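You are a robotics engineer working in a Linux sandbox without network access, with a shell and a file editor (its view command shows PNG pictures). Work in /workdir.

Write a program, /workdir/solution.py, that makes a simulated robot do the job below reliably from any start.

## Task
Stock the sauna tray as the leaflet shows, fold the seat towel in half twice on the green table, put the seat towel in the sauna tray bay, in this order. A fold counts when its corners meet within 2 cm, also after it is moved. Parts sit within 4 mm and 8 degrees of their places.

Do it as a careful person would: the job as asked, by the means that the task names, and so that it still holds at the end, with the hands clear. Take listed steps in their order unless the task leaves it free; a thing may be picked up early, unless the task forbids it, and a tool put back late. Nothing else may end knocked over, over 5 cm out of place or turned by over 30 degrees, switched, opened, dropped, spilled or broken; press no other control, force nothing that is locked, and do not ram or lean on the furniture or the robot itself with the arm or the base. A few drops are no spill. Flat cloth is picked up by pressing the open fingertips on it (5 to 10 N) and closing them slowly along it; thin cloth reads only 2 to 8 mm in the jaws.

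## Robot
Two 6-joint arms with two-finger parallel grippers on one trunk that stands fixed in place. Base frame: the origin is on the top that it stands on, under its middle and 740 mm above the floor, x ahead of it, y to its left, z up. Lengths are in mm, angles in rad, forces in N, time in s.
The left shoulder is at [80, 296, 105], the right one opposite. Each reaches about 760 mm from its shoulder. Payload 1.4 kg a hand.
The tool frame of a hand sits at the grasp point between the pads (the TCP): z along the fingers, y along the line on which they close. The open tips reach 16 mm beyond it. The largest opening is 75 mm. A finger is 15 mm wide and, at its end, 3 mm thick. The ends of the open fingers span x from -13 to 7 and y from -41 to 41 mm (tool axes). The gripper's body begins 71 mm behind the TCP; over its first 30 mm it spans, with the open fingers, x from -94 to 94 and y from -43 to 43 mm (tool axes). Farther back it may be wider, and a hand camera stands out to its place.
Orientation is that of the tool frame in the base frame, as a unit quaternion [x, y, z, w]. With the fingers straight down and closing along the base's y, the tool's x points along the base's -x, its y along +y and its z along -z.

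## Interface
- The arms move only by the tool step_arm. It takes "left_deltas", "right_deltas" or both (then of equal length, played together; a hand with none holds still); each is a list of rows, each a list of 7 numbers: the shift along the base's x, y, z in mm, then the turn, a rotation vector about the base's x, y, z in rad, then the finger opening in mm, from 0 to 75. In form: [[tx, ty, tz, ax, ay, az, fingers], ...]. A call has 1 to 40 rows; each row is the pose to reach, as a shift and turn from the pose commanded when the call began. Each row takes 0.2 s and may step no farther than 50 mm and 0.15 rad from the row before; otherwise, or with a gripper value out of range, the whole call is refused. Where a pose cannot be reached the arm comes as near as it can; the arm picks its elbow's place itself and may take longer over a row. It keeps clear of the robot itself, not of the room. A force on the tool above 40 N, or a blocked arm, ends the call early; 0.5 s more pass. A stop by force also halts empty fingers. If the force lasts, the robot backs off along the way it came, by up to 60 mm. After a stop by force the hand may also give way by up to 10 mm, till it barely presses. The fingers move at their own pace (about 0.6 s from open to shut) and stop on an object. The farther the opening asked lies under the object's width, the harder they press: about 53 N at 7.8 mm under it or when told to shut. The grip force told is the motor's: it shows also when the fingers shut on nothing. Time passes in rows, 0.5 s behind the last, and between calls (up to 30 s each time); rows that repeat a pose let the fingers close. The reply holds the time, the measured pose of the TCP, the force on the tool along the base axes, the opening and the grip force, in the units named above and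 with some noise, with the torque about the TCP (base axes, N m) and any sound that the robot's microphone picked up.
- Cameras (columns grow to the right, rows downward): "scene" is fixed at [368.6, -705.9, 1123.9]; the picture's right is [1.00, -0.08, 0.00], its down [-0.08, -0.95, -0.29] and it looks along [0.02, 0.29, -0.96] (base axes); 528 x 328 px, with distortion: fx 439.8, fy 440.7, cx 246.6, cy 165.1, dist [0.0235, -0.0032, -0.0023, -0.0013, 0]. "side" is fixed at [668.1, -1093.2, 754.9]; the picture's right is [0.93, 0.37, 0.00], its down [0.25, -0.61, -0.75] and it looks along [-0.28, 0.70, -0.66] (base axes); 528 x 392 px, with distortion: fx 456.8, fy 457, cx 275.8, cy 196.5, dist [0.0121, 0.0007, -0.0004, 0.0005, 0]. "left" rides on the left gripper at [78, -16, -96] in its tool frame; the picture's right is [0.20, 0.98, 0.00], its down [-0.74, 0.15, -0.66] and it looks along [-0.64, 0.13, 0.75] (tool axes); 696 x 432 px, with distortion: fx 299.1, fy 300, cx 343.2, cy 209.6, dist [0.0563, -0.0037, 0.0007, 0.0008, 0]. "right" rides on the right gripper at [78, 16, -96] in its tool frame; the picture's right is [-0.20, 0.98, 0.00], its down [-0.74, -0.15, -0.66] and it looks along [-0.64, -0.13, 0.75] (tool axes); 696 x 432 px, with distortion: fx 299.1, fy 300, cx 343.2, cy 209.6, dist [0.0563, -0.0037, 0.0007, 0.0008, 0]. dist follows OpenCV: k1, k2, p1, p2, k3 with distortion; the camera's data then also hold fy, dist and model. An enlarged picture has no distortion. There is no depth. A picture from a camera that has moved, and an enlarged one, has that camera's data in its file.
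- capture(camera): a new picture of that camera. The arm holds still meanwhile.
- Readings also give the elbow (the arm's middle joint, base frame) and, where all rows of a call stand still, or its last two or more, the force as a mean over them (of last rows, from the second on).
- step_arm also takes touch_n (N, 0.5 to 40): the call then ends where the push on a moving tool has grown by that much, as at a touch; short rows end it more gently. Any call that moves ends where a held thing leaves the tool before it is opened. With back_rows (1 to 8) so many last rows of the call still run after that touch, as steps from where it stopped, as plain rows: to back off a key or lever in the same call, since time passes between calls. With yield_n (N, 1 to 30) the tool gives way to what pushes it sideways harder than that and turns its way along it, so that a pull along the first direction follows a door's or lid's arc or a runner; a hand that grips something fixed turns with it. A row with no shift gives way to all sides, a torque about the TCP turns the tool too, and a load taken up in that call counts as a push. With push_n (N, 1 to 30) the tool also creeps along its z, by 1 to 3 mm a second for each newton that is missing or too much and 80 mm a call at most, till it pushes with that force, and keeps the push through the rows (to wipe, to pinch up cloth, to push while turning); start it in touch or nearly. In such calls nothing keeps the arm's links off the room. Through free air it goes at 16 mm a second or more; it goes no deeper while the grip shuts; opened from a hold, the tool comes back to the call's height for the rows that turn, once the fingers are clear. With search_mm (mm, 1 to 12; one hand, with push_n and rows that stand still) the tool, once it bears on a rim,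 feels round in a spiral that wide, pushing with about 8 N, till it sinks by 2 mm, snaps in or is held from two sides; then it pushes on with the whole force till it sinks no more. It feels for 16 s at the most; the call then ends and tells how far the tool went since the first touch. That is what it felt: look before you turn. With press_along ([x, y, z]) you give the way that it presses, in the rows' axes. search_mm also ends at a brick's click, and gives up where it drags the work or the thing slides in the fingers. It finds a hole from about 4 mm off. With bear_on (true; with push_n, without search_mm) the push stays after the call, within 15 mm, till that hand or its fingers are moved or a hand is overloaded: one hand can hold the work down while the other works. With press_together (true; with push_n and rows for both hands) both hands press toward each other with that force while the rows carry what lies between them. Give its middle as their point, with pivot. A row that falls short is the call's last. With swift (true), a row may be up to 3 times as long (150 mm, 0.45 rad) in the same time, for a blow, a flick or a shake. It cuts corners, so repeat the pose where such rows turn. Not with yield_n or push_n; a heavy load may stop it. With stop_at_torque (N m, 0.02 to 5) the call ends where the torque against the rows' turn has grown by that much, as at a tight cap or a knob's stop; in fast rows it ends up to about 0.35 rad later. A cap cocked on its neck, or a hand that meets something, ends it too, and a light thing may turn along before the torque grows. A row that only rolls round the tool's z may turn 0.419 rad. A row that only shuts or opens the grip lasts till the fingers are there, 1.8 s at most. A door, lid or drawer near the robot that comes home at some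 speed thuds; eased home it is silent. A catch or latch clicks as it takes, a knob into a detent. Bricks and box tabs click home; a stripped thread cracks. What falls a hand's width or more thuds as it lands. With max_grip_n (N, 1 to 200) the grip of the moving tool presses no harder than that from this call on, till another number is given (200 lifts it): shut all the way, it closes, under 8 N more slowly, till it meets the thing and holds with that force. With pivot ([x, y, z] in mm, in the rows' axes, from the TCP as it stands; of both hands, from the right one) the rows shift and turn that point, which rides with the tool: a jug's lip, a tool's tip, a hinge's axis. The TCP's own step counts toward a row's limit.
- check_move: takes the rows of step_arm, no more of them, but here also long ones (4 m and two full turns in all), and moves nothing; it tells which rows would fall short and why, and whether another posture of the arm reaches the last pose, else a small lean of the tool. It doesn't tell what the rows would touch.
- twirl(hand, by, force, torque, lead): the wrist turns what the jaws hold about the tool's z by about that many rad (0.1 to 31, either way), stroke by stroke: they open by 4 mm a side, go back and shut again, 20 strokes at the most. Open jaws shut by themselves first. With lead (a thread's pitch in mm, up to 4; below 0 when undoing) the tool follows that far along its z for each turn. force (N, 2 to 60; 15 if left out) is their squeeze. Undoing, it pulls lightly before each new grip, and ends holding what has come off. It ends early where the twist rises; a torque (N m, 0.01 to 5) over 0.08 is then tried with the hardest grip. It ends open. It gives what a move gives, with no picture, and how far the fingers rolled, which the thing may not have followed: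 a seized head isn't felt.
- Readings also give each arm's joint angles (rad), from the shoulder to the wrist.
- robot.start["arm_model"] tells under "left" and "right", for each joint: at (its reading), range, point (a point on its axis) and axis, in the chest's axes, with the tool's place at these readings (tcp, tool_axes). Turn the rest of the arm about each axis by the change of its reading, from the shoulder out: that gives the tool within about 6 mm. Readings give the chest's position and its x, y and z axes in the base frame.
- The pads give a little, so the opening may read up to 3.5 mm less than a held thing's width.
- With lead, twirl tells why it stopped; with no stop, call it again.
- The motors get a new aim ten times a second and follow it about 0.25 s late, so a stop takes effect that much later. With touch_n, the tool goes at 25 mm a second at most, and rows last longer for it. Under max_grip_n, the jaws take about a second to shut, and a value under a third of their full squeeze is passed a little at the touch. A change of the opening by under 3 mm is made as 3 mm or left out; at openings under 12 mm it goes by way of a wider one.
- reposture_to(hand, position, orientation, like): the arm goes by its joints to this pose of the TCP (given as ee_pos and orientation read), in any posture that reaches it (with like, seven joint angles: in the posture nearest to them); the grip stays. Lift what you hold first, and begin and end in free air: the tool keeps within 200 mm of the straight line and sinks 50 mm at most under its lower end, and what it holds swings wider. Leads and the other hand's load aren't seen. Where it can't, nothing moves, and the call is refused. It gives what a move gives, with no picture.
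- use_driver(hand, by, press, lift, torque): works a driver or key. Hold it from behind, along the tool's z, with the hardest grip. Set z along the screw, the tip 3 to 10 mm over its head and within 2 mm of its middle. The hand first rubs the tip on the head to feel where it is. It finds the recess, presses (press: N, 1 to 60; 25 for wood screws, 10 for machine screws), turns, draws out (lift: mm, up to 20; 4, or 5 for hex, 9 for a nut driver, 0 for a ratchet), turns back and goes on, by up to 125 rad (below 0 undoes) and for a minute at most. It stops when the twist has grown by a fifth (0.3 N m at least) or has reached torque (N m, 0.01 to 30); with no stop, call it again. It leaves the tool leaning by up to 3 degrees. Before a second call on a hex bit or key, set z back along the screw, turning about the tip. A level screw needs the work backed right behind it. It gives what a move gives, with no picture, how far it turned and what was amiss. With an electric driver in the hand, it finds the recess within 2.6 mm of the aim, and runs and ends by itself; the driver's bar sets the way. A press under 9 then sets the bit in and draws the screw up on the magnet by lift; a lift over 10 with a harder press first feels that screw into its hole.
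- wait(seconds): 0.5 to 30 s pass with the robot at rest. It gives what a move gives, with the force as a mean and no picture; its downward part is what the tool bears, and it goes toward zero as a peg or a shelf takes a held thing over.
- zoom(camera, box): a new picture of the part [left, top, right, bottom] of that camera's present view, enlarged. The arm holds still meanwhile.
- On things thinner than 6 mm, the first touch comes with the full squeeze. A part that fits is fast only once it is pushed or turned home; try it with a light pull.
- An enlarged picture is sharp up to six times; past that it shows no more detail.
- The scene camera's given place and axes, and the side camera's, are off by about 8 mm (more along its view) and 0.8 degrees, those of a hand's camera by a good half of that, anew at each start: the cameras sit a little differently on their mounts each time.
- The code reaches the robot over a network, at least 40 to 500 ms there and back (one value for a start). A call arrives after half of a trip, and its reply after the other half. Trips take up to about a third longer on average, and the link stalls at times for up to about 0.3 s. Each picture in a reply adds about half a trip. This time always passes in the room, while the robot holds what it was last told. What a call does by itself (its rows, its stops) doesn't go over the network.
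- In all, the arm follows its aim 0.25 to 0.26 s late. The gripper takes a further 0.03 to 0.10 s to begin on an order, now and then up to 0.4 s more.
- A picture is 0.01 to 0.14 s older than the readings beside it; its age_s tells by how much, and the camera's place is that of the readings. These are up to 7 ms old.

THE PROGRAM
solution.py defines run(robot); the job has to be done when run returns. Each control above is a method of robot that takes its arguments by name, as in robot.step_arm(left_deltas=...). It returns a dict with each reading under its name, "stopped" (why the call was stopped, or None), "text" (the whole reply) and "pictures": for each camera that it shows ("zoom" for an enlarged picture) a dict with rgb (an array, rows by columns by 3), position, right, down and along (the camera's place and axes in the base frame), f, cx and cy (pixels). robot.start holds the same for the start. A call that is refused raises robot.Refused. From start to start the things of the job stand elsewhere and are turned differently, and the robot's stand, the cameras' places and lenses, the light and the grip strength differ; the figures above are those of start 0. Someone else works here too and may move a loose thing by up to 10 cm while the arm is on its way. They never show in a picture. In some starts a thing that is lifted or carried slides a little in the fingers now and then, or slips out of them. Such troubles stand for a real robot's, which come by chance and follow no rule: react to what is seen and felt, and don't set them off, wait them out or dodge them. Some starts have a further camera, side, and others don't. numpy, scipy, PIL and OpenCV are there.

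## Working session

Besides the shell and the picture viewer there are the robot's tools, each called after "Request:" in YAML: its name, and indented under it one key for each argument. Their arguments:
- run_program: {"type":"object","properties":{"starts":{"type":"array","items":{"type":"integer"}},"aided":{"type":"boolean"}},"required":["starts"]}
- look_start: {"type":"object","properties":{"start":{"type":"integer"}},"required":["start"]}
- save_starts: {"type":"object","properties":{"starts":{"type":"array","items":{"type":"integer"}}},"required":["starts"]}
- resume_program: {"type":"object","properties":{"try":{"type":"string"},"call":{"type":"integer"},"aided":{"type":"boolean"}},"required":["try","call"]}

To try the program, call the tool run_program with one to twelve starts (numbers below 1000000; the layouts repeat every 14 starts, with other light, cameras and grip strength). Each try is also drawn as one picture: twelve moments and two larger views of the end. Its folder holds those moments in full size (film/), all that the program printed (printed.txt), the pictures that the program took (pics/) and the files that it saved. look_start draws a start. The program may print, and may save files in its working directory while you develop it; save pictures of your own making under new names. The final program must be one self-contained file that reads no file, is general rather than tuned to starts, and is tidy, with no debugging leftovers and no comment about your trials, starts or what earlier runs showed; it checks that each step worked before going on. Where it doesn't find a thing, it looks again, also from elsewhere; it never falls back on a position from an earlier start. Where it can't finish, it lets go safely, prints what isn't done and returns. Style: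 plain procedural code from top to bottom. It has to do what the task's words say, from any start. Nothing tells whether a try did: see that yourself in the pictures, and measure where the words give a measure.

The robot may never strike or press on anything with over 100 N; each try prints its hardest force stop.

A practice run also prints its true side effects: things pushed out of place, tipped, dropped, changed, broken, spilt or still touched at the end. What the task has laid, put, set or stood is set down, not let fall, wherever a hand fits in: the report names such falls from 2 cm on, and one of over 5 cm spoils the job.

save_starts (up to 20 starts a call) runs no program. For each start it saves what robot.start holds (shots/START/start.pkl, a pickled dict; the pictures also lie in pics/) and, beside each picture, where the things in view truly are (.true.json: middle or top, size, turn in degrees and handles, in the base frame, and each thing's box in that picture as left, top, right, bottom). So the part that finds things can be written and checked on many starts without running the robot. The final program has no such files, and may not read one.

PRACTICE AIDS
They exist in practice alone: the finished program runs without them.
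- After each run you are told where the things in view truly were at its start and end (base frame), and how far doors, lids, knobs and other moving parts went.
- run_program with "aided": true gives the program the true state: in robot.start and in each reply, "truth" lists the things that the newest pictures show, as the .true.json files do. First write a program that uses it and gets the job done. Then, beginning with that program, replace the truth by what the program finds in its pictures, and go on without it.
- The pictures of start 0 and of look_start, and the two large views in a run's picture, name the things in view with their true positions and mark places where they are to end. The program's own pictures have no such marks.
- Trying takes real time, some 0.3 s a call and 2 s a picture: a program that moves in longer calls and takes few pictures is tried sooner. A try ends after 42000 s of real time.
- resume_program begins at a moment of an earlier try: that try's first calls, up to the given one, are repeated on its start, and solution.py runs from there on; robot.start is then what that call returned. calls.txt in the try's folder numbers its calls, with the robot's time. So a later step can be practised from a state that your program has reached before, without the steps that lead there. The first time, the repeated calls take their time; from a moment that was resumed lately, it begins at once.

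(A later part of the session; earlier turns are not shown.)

```bash
cd /workdir && ls runs/103_start335/pics/*.png | xargs -n1 basename | sort -n | grep -v zoom | awk -F_ '$1+0>190 && $1+0<420' | sed 's/.png//' | tr '\n' ' '; cat dev/src/70_grasps.py | sed -n '/^def flattened/,/^def /p'; sed -n '/^def locate/,/^def /p' dev/src/30_vision.py; grep -n -A22 '^PARTS' dev/src/20_things.py | cut -c1-200; grep -n -E '^(TRAY_|BAY_)' dev/src/20_things.py
```

```text
197_right 199_right 205_right 207_right 213_right 216_right 219_right 230_right 232_right 239_right 244_scene 246_scene 250_scene 266_right 269_right 274_scene 276_scene 280_scene 296_right 299_right 304_scene 306_scene 310_scene 326_right 329_right 334_scene 336_scene 340_scene 356_right 357_right 368_scene 370_scene 374_scene 390_right 393_right 398_scene 400_scene 404_scene def flattened(job, name, pose):
    """The nearest pose in which the part rests squarely on what is under it."""
    part = PARTS[name]
    axis = abs(pose[2, :3]).argmax()
    up = np.eye(3)[axis] * np.sign(pose[2, axis]) if axis == 2 or not part.round else unit(pose[2, :3] * [1, 1, 0])
    rest = to_pose(np.r_[0, 0, 0, Rotation.align_vectors([0, 0, 1], pose[:3, :3] @ up)[0].as_rotvec()]) @ pose
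    middle = middle_of(part, pose)
    rest[:3, 3] += [*middle[:2], ground(job, middle) + part.size[axis] / 2] - middle_of(part, rest)
    return rest


def free_spots(job, name, stance, shunned):
def locate(view, thing, expected, doubt):
    """Find a thing near its expected pose; doubt is that pose's covariance in its own frame."""
    pose, spread = expected, np.linalg.cholesky(doubt + 1e-10 * np.eye(6))
    for scale in (1.4, 0.7, 0.35, 0.2):
        poses = pose @ to_pose(scale * np.roll(DRAWS, int(scale * 10), 1) @ spread.T)
        cost = (to_vector(inv(expected) @ poses) @ inv(spread).T) ** 2
        pose = poses[(colour_scores(view, thing, poses) - 0.004 * cost.sum(1)).argmax()]
    if thing.edges is not None:
        pose = match_edges(view, thing, pose, 0.3 * spread)
    pose, information, share = fit_edges(view, thing, pose, expected, doubt + 1e-10 * np.eye(6), 4)
    return SimpleNamespace(pose=pose, information=information, share=share,
                           colour=colour_scores(view, thing, pose[None])[0])
96:PARTS = {
97-    "pumice stone": box_part((42, 20, 75), 5, lambda x, y, z: "stone", (-95.6, -87), (0, np.pi)),
98-    "nail brush": box_part((34, 24, 85), 2, lambda x, y, z: "wood" if y > 0 else "bristle", (-32.3, -87), (0,)),
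99-    "soap": box_part((50, 24, 70), 4, lambda x, y, z: "soap", (92.3, -87), (0, np.pi)),
100-    "sand timer": box_part((30, 18, 130), 2, timer_paint, (26, -87), (0,)),
101-    "tar bottle": bottle_part(38, 113, "brown glass", "black", (98.5, -147)),
102-    "birch bottle": bottle_part(29, 98, "green", "yellow", (33, -147)),
103-    "honey bottle": bottle_part(41, 80, "orange", "brown cap", (-30.3, -147)),
104-    "lotion bottle": bottle_part(34, 103, "white", "blue", (-96.5, -147)),
105-}
106:PARTS["nail brush"].pieces = [rounded_box((34, 12, 85), 3) + [0, 6, 0], rounded_box((29.5, 12, 81), 1) + [0, -6, 2]]
107-
108-# The tray's frame: origin under its middle, y from the pockets towards the bay.
109-TRAY_SIZE, TRAY_FLOOR, BAY_SIZE, BAY_MIDDLE = (270.0, 360.0, 30.0), 5.0, (256.0, 235.0), (0.0, 55.5)
110-
111-
112-def edge_line(start, end, step):
113-    """Rows of point and direction along a straight edge."""
114-    start, end = np.array(start, float), np.array(end, float)
115-    count = max(2, int(norm(end - start) / step))
116-    share = (np.arange(count)[:, None] + 0.5) / count
117-    return np.c_[start + share * (end - start), np.tile(unit(end - start), (count, 1))]
118-
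119-
120-def edge_rectangle(x, y, z, width, depth, step):
121-    corners = np.array([[-1, -1, 0], [1, -1, 0], [1, 1, 0], [-1, 1, 0]]) * [width / 2, depth / 2, 0] + [x, y, z]
122-    return np.vstack([edge_line(corners[i - 1], corners[i], step) for i in range(4)])
123-
124-
125-def tray_edges():
126-    """The tray's rim and the mouths of its pockets, which are 2 mm wider than their parts."""
127-    width, depth, top = TRAY_SIZE
128-    rows = [edge_rectangle(0, 0, top, width, depth, 8), edge_rectangle(*BAY_MIDDLE, top, *BAY_SIZE, 8)]
109:TRAY_SIZE, TRAY_FLOOR, BAY_SIZE, BAY_MIDDLE = (270.0, 360.0, 30.0), 5.0, (256.0, 235.0), (0.0, 55.5)
```

View /workdir/runs/103_start335/film.png

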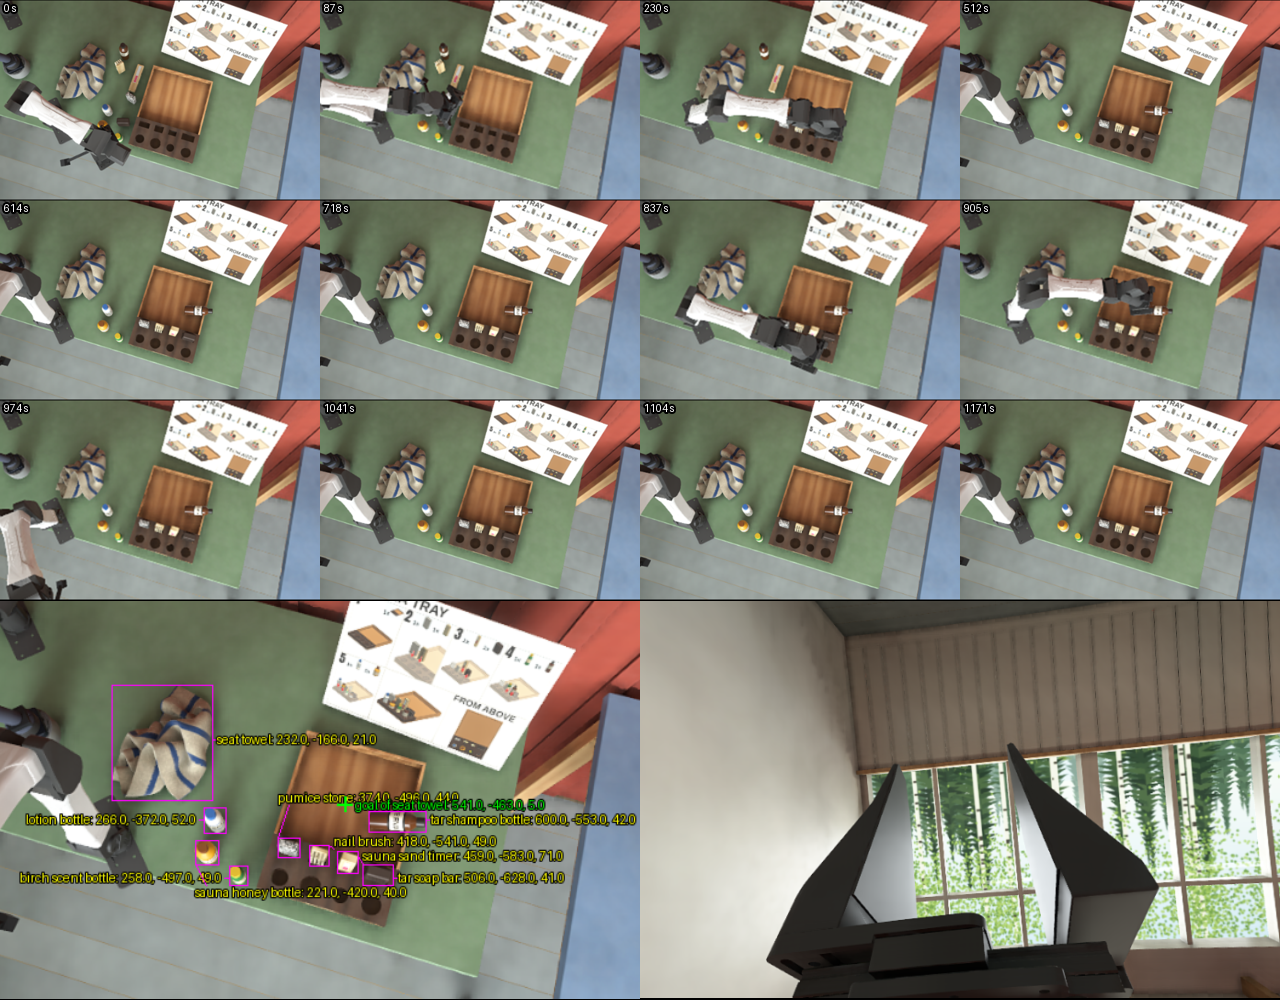

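```bash
cd /workdir && cat dev/src/70_grasps.py; sed -n '/^def colour_scores/,/^def locate/p' dev/src/30_vision.py; sed -n '/^def doubt_about/,/^def /p' dev/src/*.py | head -14; cat dev/ed.py
```

```text
# ---------------------------------------------------------------- choosing grasps

PICK_PLAY, RELEASE_PLAY, TIP_LENGTH = 16, 12, 16.0


def grasps_of(name):
    """The ways to take a part: tool poses in its frame, the widths between the pads, and how much each is worth."""
    part = PARTS[name]
    top = part.size[2] - (32 if part.round else 8)
    sides = np.arange(1 if part.round else 4 // len(part.turns)) * np.pi / 2
    side, tilt, height, offset = grid(sides, np.radians(np.arange(-180, 180, 6)), np.arange(top, 10, -8), [-1, 0, 1]).T
    across = abs(np.sin(side)) > 0.5
    width, face = np.where(across, *part.size[:2]), np.where(across, *part.size[1::-1])
    wide = (face > 38) & (not part.round)
    tools = turn(2, side) @ shift(offset * np.where(wide, face / 2 - 11, 20.5 - face / 2), 0, height) @ turn(1, -tilt) @ DOWN
    body = moved(tools, np.vstack(hand_spheres("right", 0)[4:]))
    fits = (distance(body, [part_solid(name, np.eye(4))]) > 10) & ((offset == 0) | wide | (offset * np.sin(tilt) < -0.6))
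    worth = -2.0 * across - 1.5 * abs(offset) - 0.06 * abs(height - 0.6 * part.size[2])
    return SimpleNamespace(tool=tools[fits], width=width[fits], worth=worth[fits])


def some(grasps, chosen):
    return SimpleNamespace(**{key: values[chosen] for key, values in vars(grasps).items()})


def backed_off(tool, length):
    return tool @ shift(0, 0, -np.asarray(length))


def raised(tool, height):
    """The right tool's pose so much higher; close to the arm's foot, also further from that."""
    outward = (tool[..., :3, 3] - arm_foot("right")) * [1, 1, 0]
    way = unit(outward) * np.clip(1.5 - norm(outward, axis=-1, keepdims=True) / 100, 0, 0.5) + [0, 0, 1]
    return shift(*np.moveaxis(height * way, -1, 0)) @ tool


def rate_grasps(job, name, grasps, poses, play_room, solids):
    """For each pose of the part and each grasp, the best tool pose and a score for the room that it has.

    The hand has to come along its fingers, open by play_room, and rise or sink with the part.
    """
    tools = poses[:, None, None] @ turn(2, PARTS[name].turns)[:, None] @ grasps.tool
    q = joints_for(job, "right", tools)
    scores = np.full(tools.shape[:3], -np.inf)
    at = np.nonzero((joint_room(q) > 0.06) & (q[..., 1] > -0.8) & (abs(q[..., 4] - np.pi / 2) < 1.25) & (tools[..., 2, 2] < 0.15))
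    room = np.full(len(at[0]), 16.0)
    for back, up in ((0, 0), (0, 38), (55, 0), (28, 0), (0, 19)):
        for width in set(grasps.width):
            i = np.nonzero((room > 0) & (grasps.width[at[2]] == width))[0]
            if len(i):
                way = joints_for(job, "right", raised(backed_off(tools[at][i], back), up))
                room[i] = np.minimum(room[i], clearance(job, "right", way, min(width + play_room * (up == 0), 75), solids))
    strain = 3 * abs(q[at][:, 4] - np.pi / 2) + 0.7 * abs(q[at][:, 5])
    strain += 4 * (joint_room(joints_for(job, "right", raised(tools[at], 65))) < 0)
    scores[at] = np.where(room > 3, room - strain, -np.inf)
    best = scores.argmax(1)[:, None]
    return np.take_along_axis(tools, best[..., None, None], 1)[:, 0], np.take_along_axis(scores, best, 1)[:, 0]


def rate_picks(job, name, grasps, *ignored):
    tools, scores = rate_grasps(job, name, grasps, job.poses[name][None], PICK_PLAY, solids_but(job, name, *ignored))
    lever = norm((tools[0, :, :3, 3] - middle_of(PARTS[name], job.poses[name]))[:, :2], axis=1)
    q = joints_for(job, "right", tools[0])
    failed = sum(abs(q - barred).max(1) < 0.2 for barred in job.barred)
    return tools[0], scores[0] - 0.05 * lever - 6 * failed


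def rate_insertions(job, name, grasps, *ignored):
    """Like rate_grasps, for the pocket; the hand camera has to see the part's foot."""
    tools, scores = rate_grasps(job, name, grasps, pocket_pose(job, name)[None], RELEASE_PLAY, solids_but(job, name, *ignored))
    foot = inv(grasps.tool @ mount(job, "right"))[:, :3, 3]
    slope = foot[:, 1] / np.maximum(foot[:, 2], 1)
    tilt = np.arccos(np.clip(-grasps.tool[:, 2, 2], -1, 1))
    return tools[0], np.where((slope > -0.55) & (slope < -0.1), scores[0] - 2 * tilt, -np.inf)


def both(a, b):
    """The score of two things that both have to go well."""
    return 0.8 * np.minimum(a, b) + 0.2 * np.maximum(a, b)


def best_few(scores, count):
    return np.argsort(-scores)[:min(count, np.isfinite(scores).sum())]


def flattened(job, name, pose):
    """The nearest pose in which the part rests squarely on what is under it."""
    part = PARTS[name]
    axis = abs(pose[2, :3]).argmax()
    up = np.eye(3)[axis] * np.sign(pose[2, axis]) if axis == 2 or not part.round else unit(pose[2, :3] * [1, 1, 0])
    rest = to_pose(np.r_[0, 0, 0, Rotation.align_vectors([0, 0, 1], pose[:3, :3] @ up)[0].as_rotvec()]) @ pose
    middle = middle_of(part, pose)
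    rest[:3, 3] += [*middle[:2], ground(job, middle) + part.size[axis] / 2] - middle_of(part, rest)
    return rest


def free_spots(job, name, stance, shunned):
    """Some poses on the open table or in the bay, well away from the shunned solids, where the part can be set down."""
    part = PARTS[name]
    places = places_round(arm_foot("right"), 570, 15)
    places[:, 2] = ground(job, places)
    within = abs(norm(places[:, :2] - arm_foot("right")[:2], axis=1) - 355) < 215
    places = places[within & (on_table(job, places) > 70) & (places[:, 2] <= TRAY_FLOOR) & (places[:, 0] > 50)]
    stance = shift(*-middle_of(part, stance) * [1, 1, 0] - [0, 0, apply(stance, part.pieces[0])[:, 2].min()]) @ stance
    poses = shift(*job.rng.choice(places, 2500).T) @ turn(2, job.rng.uniform(0, 2 * np.pi, 2500)) @ stance
    skin = moved(poses, np.c_[part.skin[::9, :3], np.zeros(len(part.skin[::9]))])
    return poses[(distance(skin, solids_but(job, name)) > 25) & (distance(skin, shunned) > 110)][:400]


def rate_relays(job, name, grasps, takers, onward, spots):
    """For each of the takers, where best to set the part down for a grasp that has a good onward score."""
    tools, scores = np.zeros_like(grasps.tool), np.full(len(onward), -np.inf)
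    seconds, solids = best_few(onward, 12), solids_but(job, name)
    if len(seconds) and len(takers) and len(spots):
        again = both(rate_grasps(job, name, some(grasps, seconds), spots, PICK_PLAY, solids)[1], onward[seconds]).max(1)
        kept = np.argsort(-again)[:6000 // len(takers)]
        sets, set_scores = rate_grasps(job, name, some(grasps, takers), spots[kept], PICK_PLAY, solids)
        total = both(set_scores + grasps.worth[takers], again[kept, None]) - 1 - 4 * (spots[kept, :1, 3] < 60) - np.clip(spots[kept, 1:2, 3] / 40 + 4, 0, 5)
        tools[takers], scores[takers] = sets[total.argmax(0), np.arange(len(takers))], total.max(0)
    return tools, scores


def plan_move(job, name, shunned=(), held=None):
    """The grasp and tool poses that take a part to its pocket, or else to a spot where it can be taken better.

    With solids to shun, the part is only to be moved out of their way. With held, the grasp is already made.
    At the last, any spot will do where it stands and can be taken from above.
    """
    grasps = grasps_of(name)
    if held is None:
        pose = job.poses[name]
        picks, pick_scores = rate_picks(job, name, grasps)
    else:
        pose = tool_now(job, "right") @ held
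        grasps.tool[0], grasps.width[0], grasps.worth[0] = inv(held), round(gap(job, "right")) + 2, 0
        picks, pick_scores = pose @ grasps.tool, np.where(np.arange(len(grasps.tool)), -np.inf, 10)
    places, direct = rate_insertions(job, name, grasps)
    direct, takers = direct + grasps.worth, best_few(pick_scores + grasps.worth, 40)
    options = [] if shunned else [(places, direct, True)]
    for stage in range(6):
        if options and max(both(pick_scores, scores).max() for _, scores, _ in options) > min(6, direct.max() - 2) - 2 * stage:
            break
        upright = free_spots(job, name, np.eye(4), shunned)
        onward = direct if stage < 4 else np.where(grasps.tool[:, 2, 2] < -0.99, grasps.worth, -np.inf)
        if stage % 2 == 0 or pose[2, 2] > 0.9:
            options.append((*rate_relays(job, name, grasps, takers, onward, upright), False))
        else:
            lying = flattened(job, name, pose)
            tools = shift(0, 0, -ground(job, lying[:3, 3])) @ lying @ turn(2, PARTS[name].turns)[:, None] @ grasps.tool
            from_above = np.nonzero(((tools[..., 2, 2] < -0.6) & (tools[..., 2, 3] > 15)).any(0) & (grasps.tool[:, 2, 2] < 0.1))[0]
            standing = rate_relays(job, name, grasps, job.rng.permutation(from_above)[:80], onward, upright)[1]
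            options.append((*rate_relays(job, name, grasps, takers, standing, free_spots(job, name, lying, shunned)), False))
    places, scores, pocket = max(options, key=lambda option: both(pick_scores, option[1]).max())
    i = both(pick_scores, scores).argmax()
    return SimpleNamespace(name=name, score=both(pick_scores, scores)[i], grasp=grasps.tool[i], width=grasps.width[i],
                           pick=picks[i], rest=places[i] @ inv(grasps.tool[i]), pocket=pocket)


def plan_step(job, name):
    """The next move towards stocking a part: its own, or that of a neighbour that leaves the arm no room."""
    grasps = grasps_of(name)
    loose = [other for other in job.poses if other != name and other not in job.stocked]
    for rate, least in ((rate_insertions, 0), (rate_picks, 2)):
        now = rate(job, name, grasps)[1].max()
        enough = min(rate(job, name, grasps, *loose)[1].max() - 1, 7) if now < least else now
        if enough > now + 2:
            in_the_way = set(loose)
            for other in loose:
                if rate(job, name, grasps, *in_the_way - {other})[1].max() > enough:
                    in_the_way.remove(other)
            for other in sorted(in_the_way):
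                aside = plan_move(job, other, [part_solid(each, job.poses[each]) for each in (name, other)])
                if aside.score > now:
                    return aside
    return plan_move(job, name)


def plan_nudge(job, name):
    """Tool poses that slide a part, with the shut fingers on its top, to where there is more room; and that shift."""
    part, pose, solids = PARTS[name], job.poses[name], solids_but(job, name)
    skin, ways = moved(pose, np.c_[part.skin[:, :3], np.zeros(len(part.skin))]), rings([(70, 0), (40, 0)], 16)
    goals = middle_of(part, pose) + ways
    free = [distance(moved(shift(*(share * ways + [0, 0, 6]).T), skin[::5]), solids) for share in (0.3, 0.65, 1)]
    worth = np.minimum(free, 25).sum(0) + np.minimum(on_table(job, goals), 100) - 0.5 * abs(norm(goals - arm_foot("right"), axis=1) - 350)
    way = shift(*ways[(worth + job.rng.uniform(0, 8, len(ways))).argmax()])
    tops = job.rng.choice(skin[skin[:, 2] > skin[:, 2].max() - 2, :3], 3000)
    yaw, tilt, roll = job.rng.uniform([-np.pi, 0, -np.pi], [np.pi, 0.9, np.pi], (len(tops), 3)).T
    tools = backed_off(tool_at(tops, yaw, tilt, roll), TIP_LENGTH)
    room = clearance(job, "right", joints_for(job, "right", np.array([raised(tools, 35), tools, way @ tools])), 0, solids).min(0)
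    best = (np.minimum(room, 12) - 5 * tilt - 0.2 * norm(tops - middle_of(part, pose), axis=1) - 50 * (room < 2)).argmax()
    if room[best] < 2:
        raise Trouble(f"the {name} is out of the hand's reach")
    return tools[best], way
def colour_scores(view, thing, poses, thinning=1):
    """For each pose, how well the thing's colours are found inside its outline and not round it."""
    if not 0 < len(poses) <= 200:
        blocks = [colour_scores(view, thing, poses[i:i + 200], thinning) for i in range(0, len(poses), 200)]
        return np.concatenate([np.zeros(0), *blocks])
    skin = thing.skin[np.random.default_rng(0).permutation(len(thing.skin))[::thinning]]
    colours = skin[:, 7].astype(int)
    maps = {i: likeness(view, list(COLOURS)[i]) for i in set(colours)}
    local = inv(view.pose) @ poses
    points = apply(local, skin[:, :3])
    pixels = to_pixels(view, points)
    normals = skin[:, 3:6] @ np.swapaxes(local[:, :3, :3], 1, 2)
    facing = np.maximum(-(normals * unit(points)).sum(-1), 0) * skin[:, 6]
    seen = facing * in_sight(view, pixels)
    areas = np.array([(0.4 * facing + 0.6 * seen)[:, colours == i].sum(1) + 1 for i in maps])
    upright, matches = poses[:, 2, :3] @ skin[:, 3:6].T < 0.5, []
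    for i, lit in maps.items():
        top, side = (sample(alike, pixels[:, colours == i]) for alike in (lit, shaded_likeness(view, list(COLOURS)[i])))
        matches.append((np.where(upright[:, colours == i], side, top) * seen[:, colours == i]).sum(1))
    inside = (matches / areas ** 0.6).sum(0) / (areas ** 0.4).sum(0)

    outward = rings([(1, 0)], 12)[:, :2]
    extreme = np.take_along_axis(pixels, (pixels @ outward.T).argmax(1)[..., None], 1)
    margin = np.sqrt(thinning ** 0.5 * skin[:, 6].mean()) * view.lens[0, 0] / np.maximum(points[:, :1, 2:], 20)
    ring = extreme + margin * outward
    ring = np.hstack([ring + share * (np.roll(ring, 1, 1) - ring) for share in (0, 0.25, 0.5, 0.75)])
    same = np.max(list(maps.values()), 0) * (1 - view.hidden) * np.float32(1 - 0.7 * view.bare)
    return inside - 0.6 * sample(same, ring, 0.2).mean(1)


def outline(view, thing, pose):
    """Rows of point and direction, in the thing's frame, along the edges that it shows in the view."""
    if thing.edges is not None:
        return thing.edges
    local = inv(view.pose) @ pose
    flat = [to_pixels(view, apply(local, piece)).astype(np.float32) for piece in thing.pieces]
    hulls = [cv2.convexHull(pixels, returnPoints=False)[:, 0] for pixels in flat]
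    rows = []
    for i, piece in enumerate(thing.pieces):
        loop = piece[np.r_[hulls[i], hulls[i][0]]]
        along = np.r_[0, np.cumsum(norm(np.diff(to_pixels(view, apply(local, loop)), axis=0), axis=1))]
        at = np.linspace(0, along[-1], 120 if i == 0 else 40, endpoint=False)
        points = np.stack([np.interp(at, along, axis) for axis in loop.T], 1)
        directions = unit(np.diff(loop, axis=0))[np.searchsorted(along, at, "right") - 1]
        others = [flat[j][hulls[j]] for j in range(len(flat)) if j != i]
        free = [all(cv2.pointPolygonTest(other, (float(u), float(v)), True) < -1 for other in others)
                for u, v in to_pixels(view, apply(local, points))]
        rows.append(np.c_[points, directions][free])
    rows = np.vstack(rows)
    return rows[apply(pose, rows[:, :3])[:, 2] > view.floor]


def edge_pixels(view, edges, pose):
    """The edges' pixels and their unit directions along and across."""
    pixels = project(view, apply(pose, edges[:, :3]))
    along = unit(project(view, apply(pose, edges[:, :3] + 0.1 * edges[:, 3:])) - pixels)
    return pixels, along, along[:, ::-1] * [1, -1]


def edge_scores(view, edges, poses, blur):
    """For poses close to the first, how well their edges fall on the picture's."""
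    image = cv2.GaussianBlur(np.log(view.rgb + 12), (0, 0), blur)
    gx, gy = blur * cv2.Sobel(image, -1, 1, 0), blur * cv2.Sobel(image, -1, 0, 1)
    xx, xy, yy = (gx * gx).sum(2), (gx * gy).sum(2), (gy * gy).sum(2)
    field = np.dstack([xx - yy, 2 * xy]) * ((1 - view.hidden) / (xx + yy + 0.3))[..., None]
    angle = 2 * heading(edge_pixels(view, edges, poses[0])[2])
    found = sample(field, project(view, apply(poses, edges[:, :3])))
    return (found[..., 0] @ np.cos(angle) + found[..., 1] @ np.sin(angle)) / len(edges)


def fit_edges(view, thing, pose, expected, doubt, reach):
    """Move a pose till the thing's edges lie on the picture's, searching about reach pixels across them.

    Gives the pose, the information that the picture holds about it, and the share of the edges
    in sight that was found.
    """
    length = 2 if thing.edges is not None else np.clip(3 * view.scale, 2, 7)
    for width in np.geomspace(reach, 1, 10):
        edges = outline(view, thing, pose)
        pixels, along, across = edge_pixels(view, edges, pose)
        steps = np.arange(-2.5 * width - 1.5, 2.5 * width + 1.6, 0.5)
        lines = pixels[:, None] + across[:, None] * steps[:, None]
        profile = np.mean([sample(view.rgb, lines + k * along[:, None]) for k in np.linspace(-length, length, 7)], 0)
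        change, grey = profile[:, 2:] - profile[:, :-2], unit(profile[:, 1:-1] + 8)
        lighter = (change * grey).sum(2, keepdims=True)
        slope = np.hypot(lighter[..., 0], 2 * norm(change - lighter * grey, axis=2)) / np.sqrt(profile.mean((1, 2)) + 10)[:, None]
        before, middle, after = slope[:, :-2], slope[:, 1:-1], slope[:, 2:]
        peaks = (middle >= before) * (middle >= after) * np.sqrt(middle) * np.exp(-0.5 * (steps[2:-2] / width) ** 2)
        best = np.arange(len(edges)), peaks.argmax(1)
        bend = np.minimum(before[best] - 2 * middle[best] + after[best], -1e-6)
        offset = steps[2:-2][best[1]] + np.clip(0.25 * (before[best] - after[best]) / bend, -0.5, 0.5)
        seen = in_sight(view, lines[:, [0, -1]]).all(1)
        weight = seen * (peaks[best] > 0) * np.minimum(middle[best] / 0.7, 1) ** 2 / (1 + (1.5 * offset / width) ** 2)
        nudged = project(view, apply(pose @ to_pose(np.eye(6) * 1e-4), edges[:, :3]))
        jacobian = ((nudged - pixels) * across).sum(-1).T / 1e-4
        trust = (1 if thing.edges is not None else 0.25 / (1 + (0.5 * view.scale) ** 2)) / width
        information = trust * jacobian.T @ (jacobian * weight[:, None])
        pull = trust * jacobian.T @ (weight * offset) - inv(doubt) @ to_vector(inv(expected) @ pose)
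        pose = pose @ to_pose(np.linalg.solve(information + inv(doubt), pull))
    return pose, information, weight.sum() / max(seen.sum(), 20)


def doubt_about(pose, centre, shifts, turns):
    """The covariance, in the pose's frame, of shifts along and turns about the axes of the pose centre."""
    spread = np.r_[np.broadcast_to(shifts, 3), np.broadcast_to(turns, 3)]
    moves = to_vector(inv(pose) @ centre @ to_pose(np.diag(spread) * 1e-3) @ inv(centre) @ pose) * 1e3
    return moves.T @ moves


DRAWS = np.vstack([np.zeros(6), np.random.default_rng(0).normal(size=(399, 6))])


def match_edges(view, thing, pose, spread):
    """The pose at which the thing's edges fall best on the picture's, among those that the spread (a matrix) allows."""
    for scale, blur in ((1, 4), (0.5, 3), (0.23, 2)):
        poses = pose @ to_pose(scale * np.vstack([np.roll(DRAWS, k, 1) for k in range(3)]) @ spread.T)
        pose = poses[edge_scores(view, thing.edges, poses, blur).argmax()]
    return pose


def locate(view, thing, expected, doubt):
def doubt_about(pose, centre, shifts, turns):
    """The covariance, in the pose's frame, of shifts along and turns about the axes of the pose centre."""
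    spread = np.r_[np.broadcast_to(shifts, 3), np.broadcast_to(turns, 3)]
    moves = to_vector(inv(pose) @ centre @ to_pose(np.diag(spread) * 1e-3) @ inv(centre) @ pose) * 1e3
    return moves.T @ moves


DRAWS = np.vstack([np.zeros(6), np.random.default_rng(0).normal(size=(399, 6))])


def match_edges(view, thing, pose, spread):
def edit(p,*pairs):
    p='/workdir/dev/src/'+p if '/' not in p else p; s=open(p).read()
    for a,b in pairs:
        assert a in s,(p,a)
        s=s.replace(a,b)
    open(p,'w').write(s)
def swap(p,start,end,new):
    p='/workdir/dev/src/'+p; s=open(p).read()
    a=s.index(start); b=s.index(end,a+1) if end else len(s)
    open(p,'w').write(s[:a]+new+s[b:])
```

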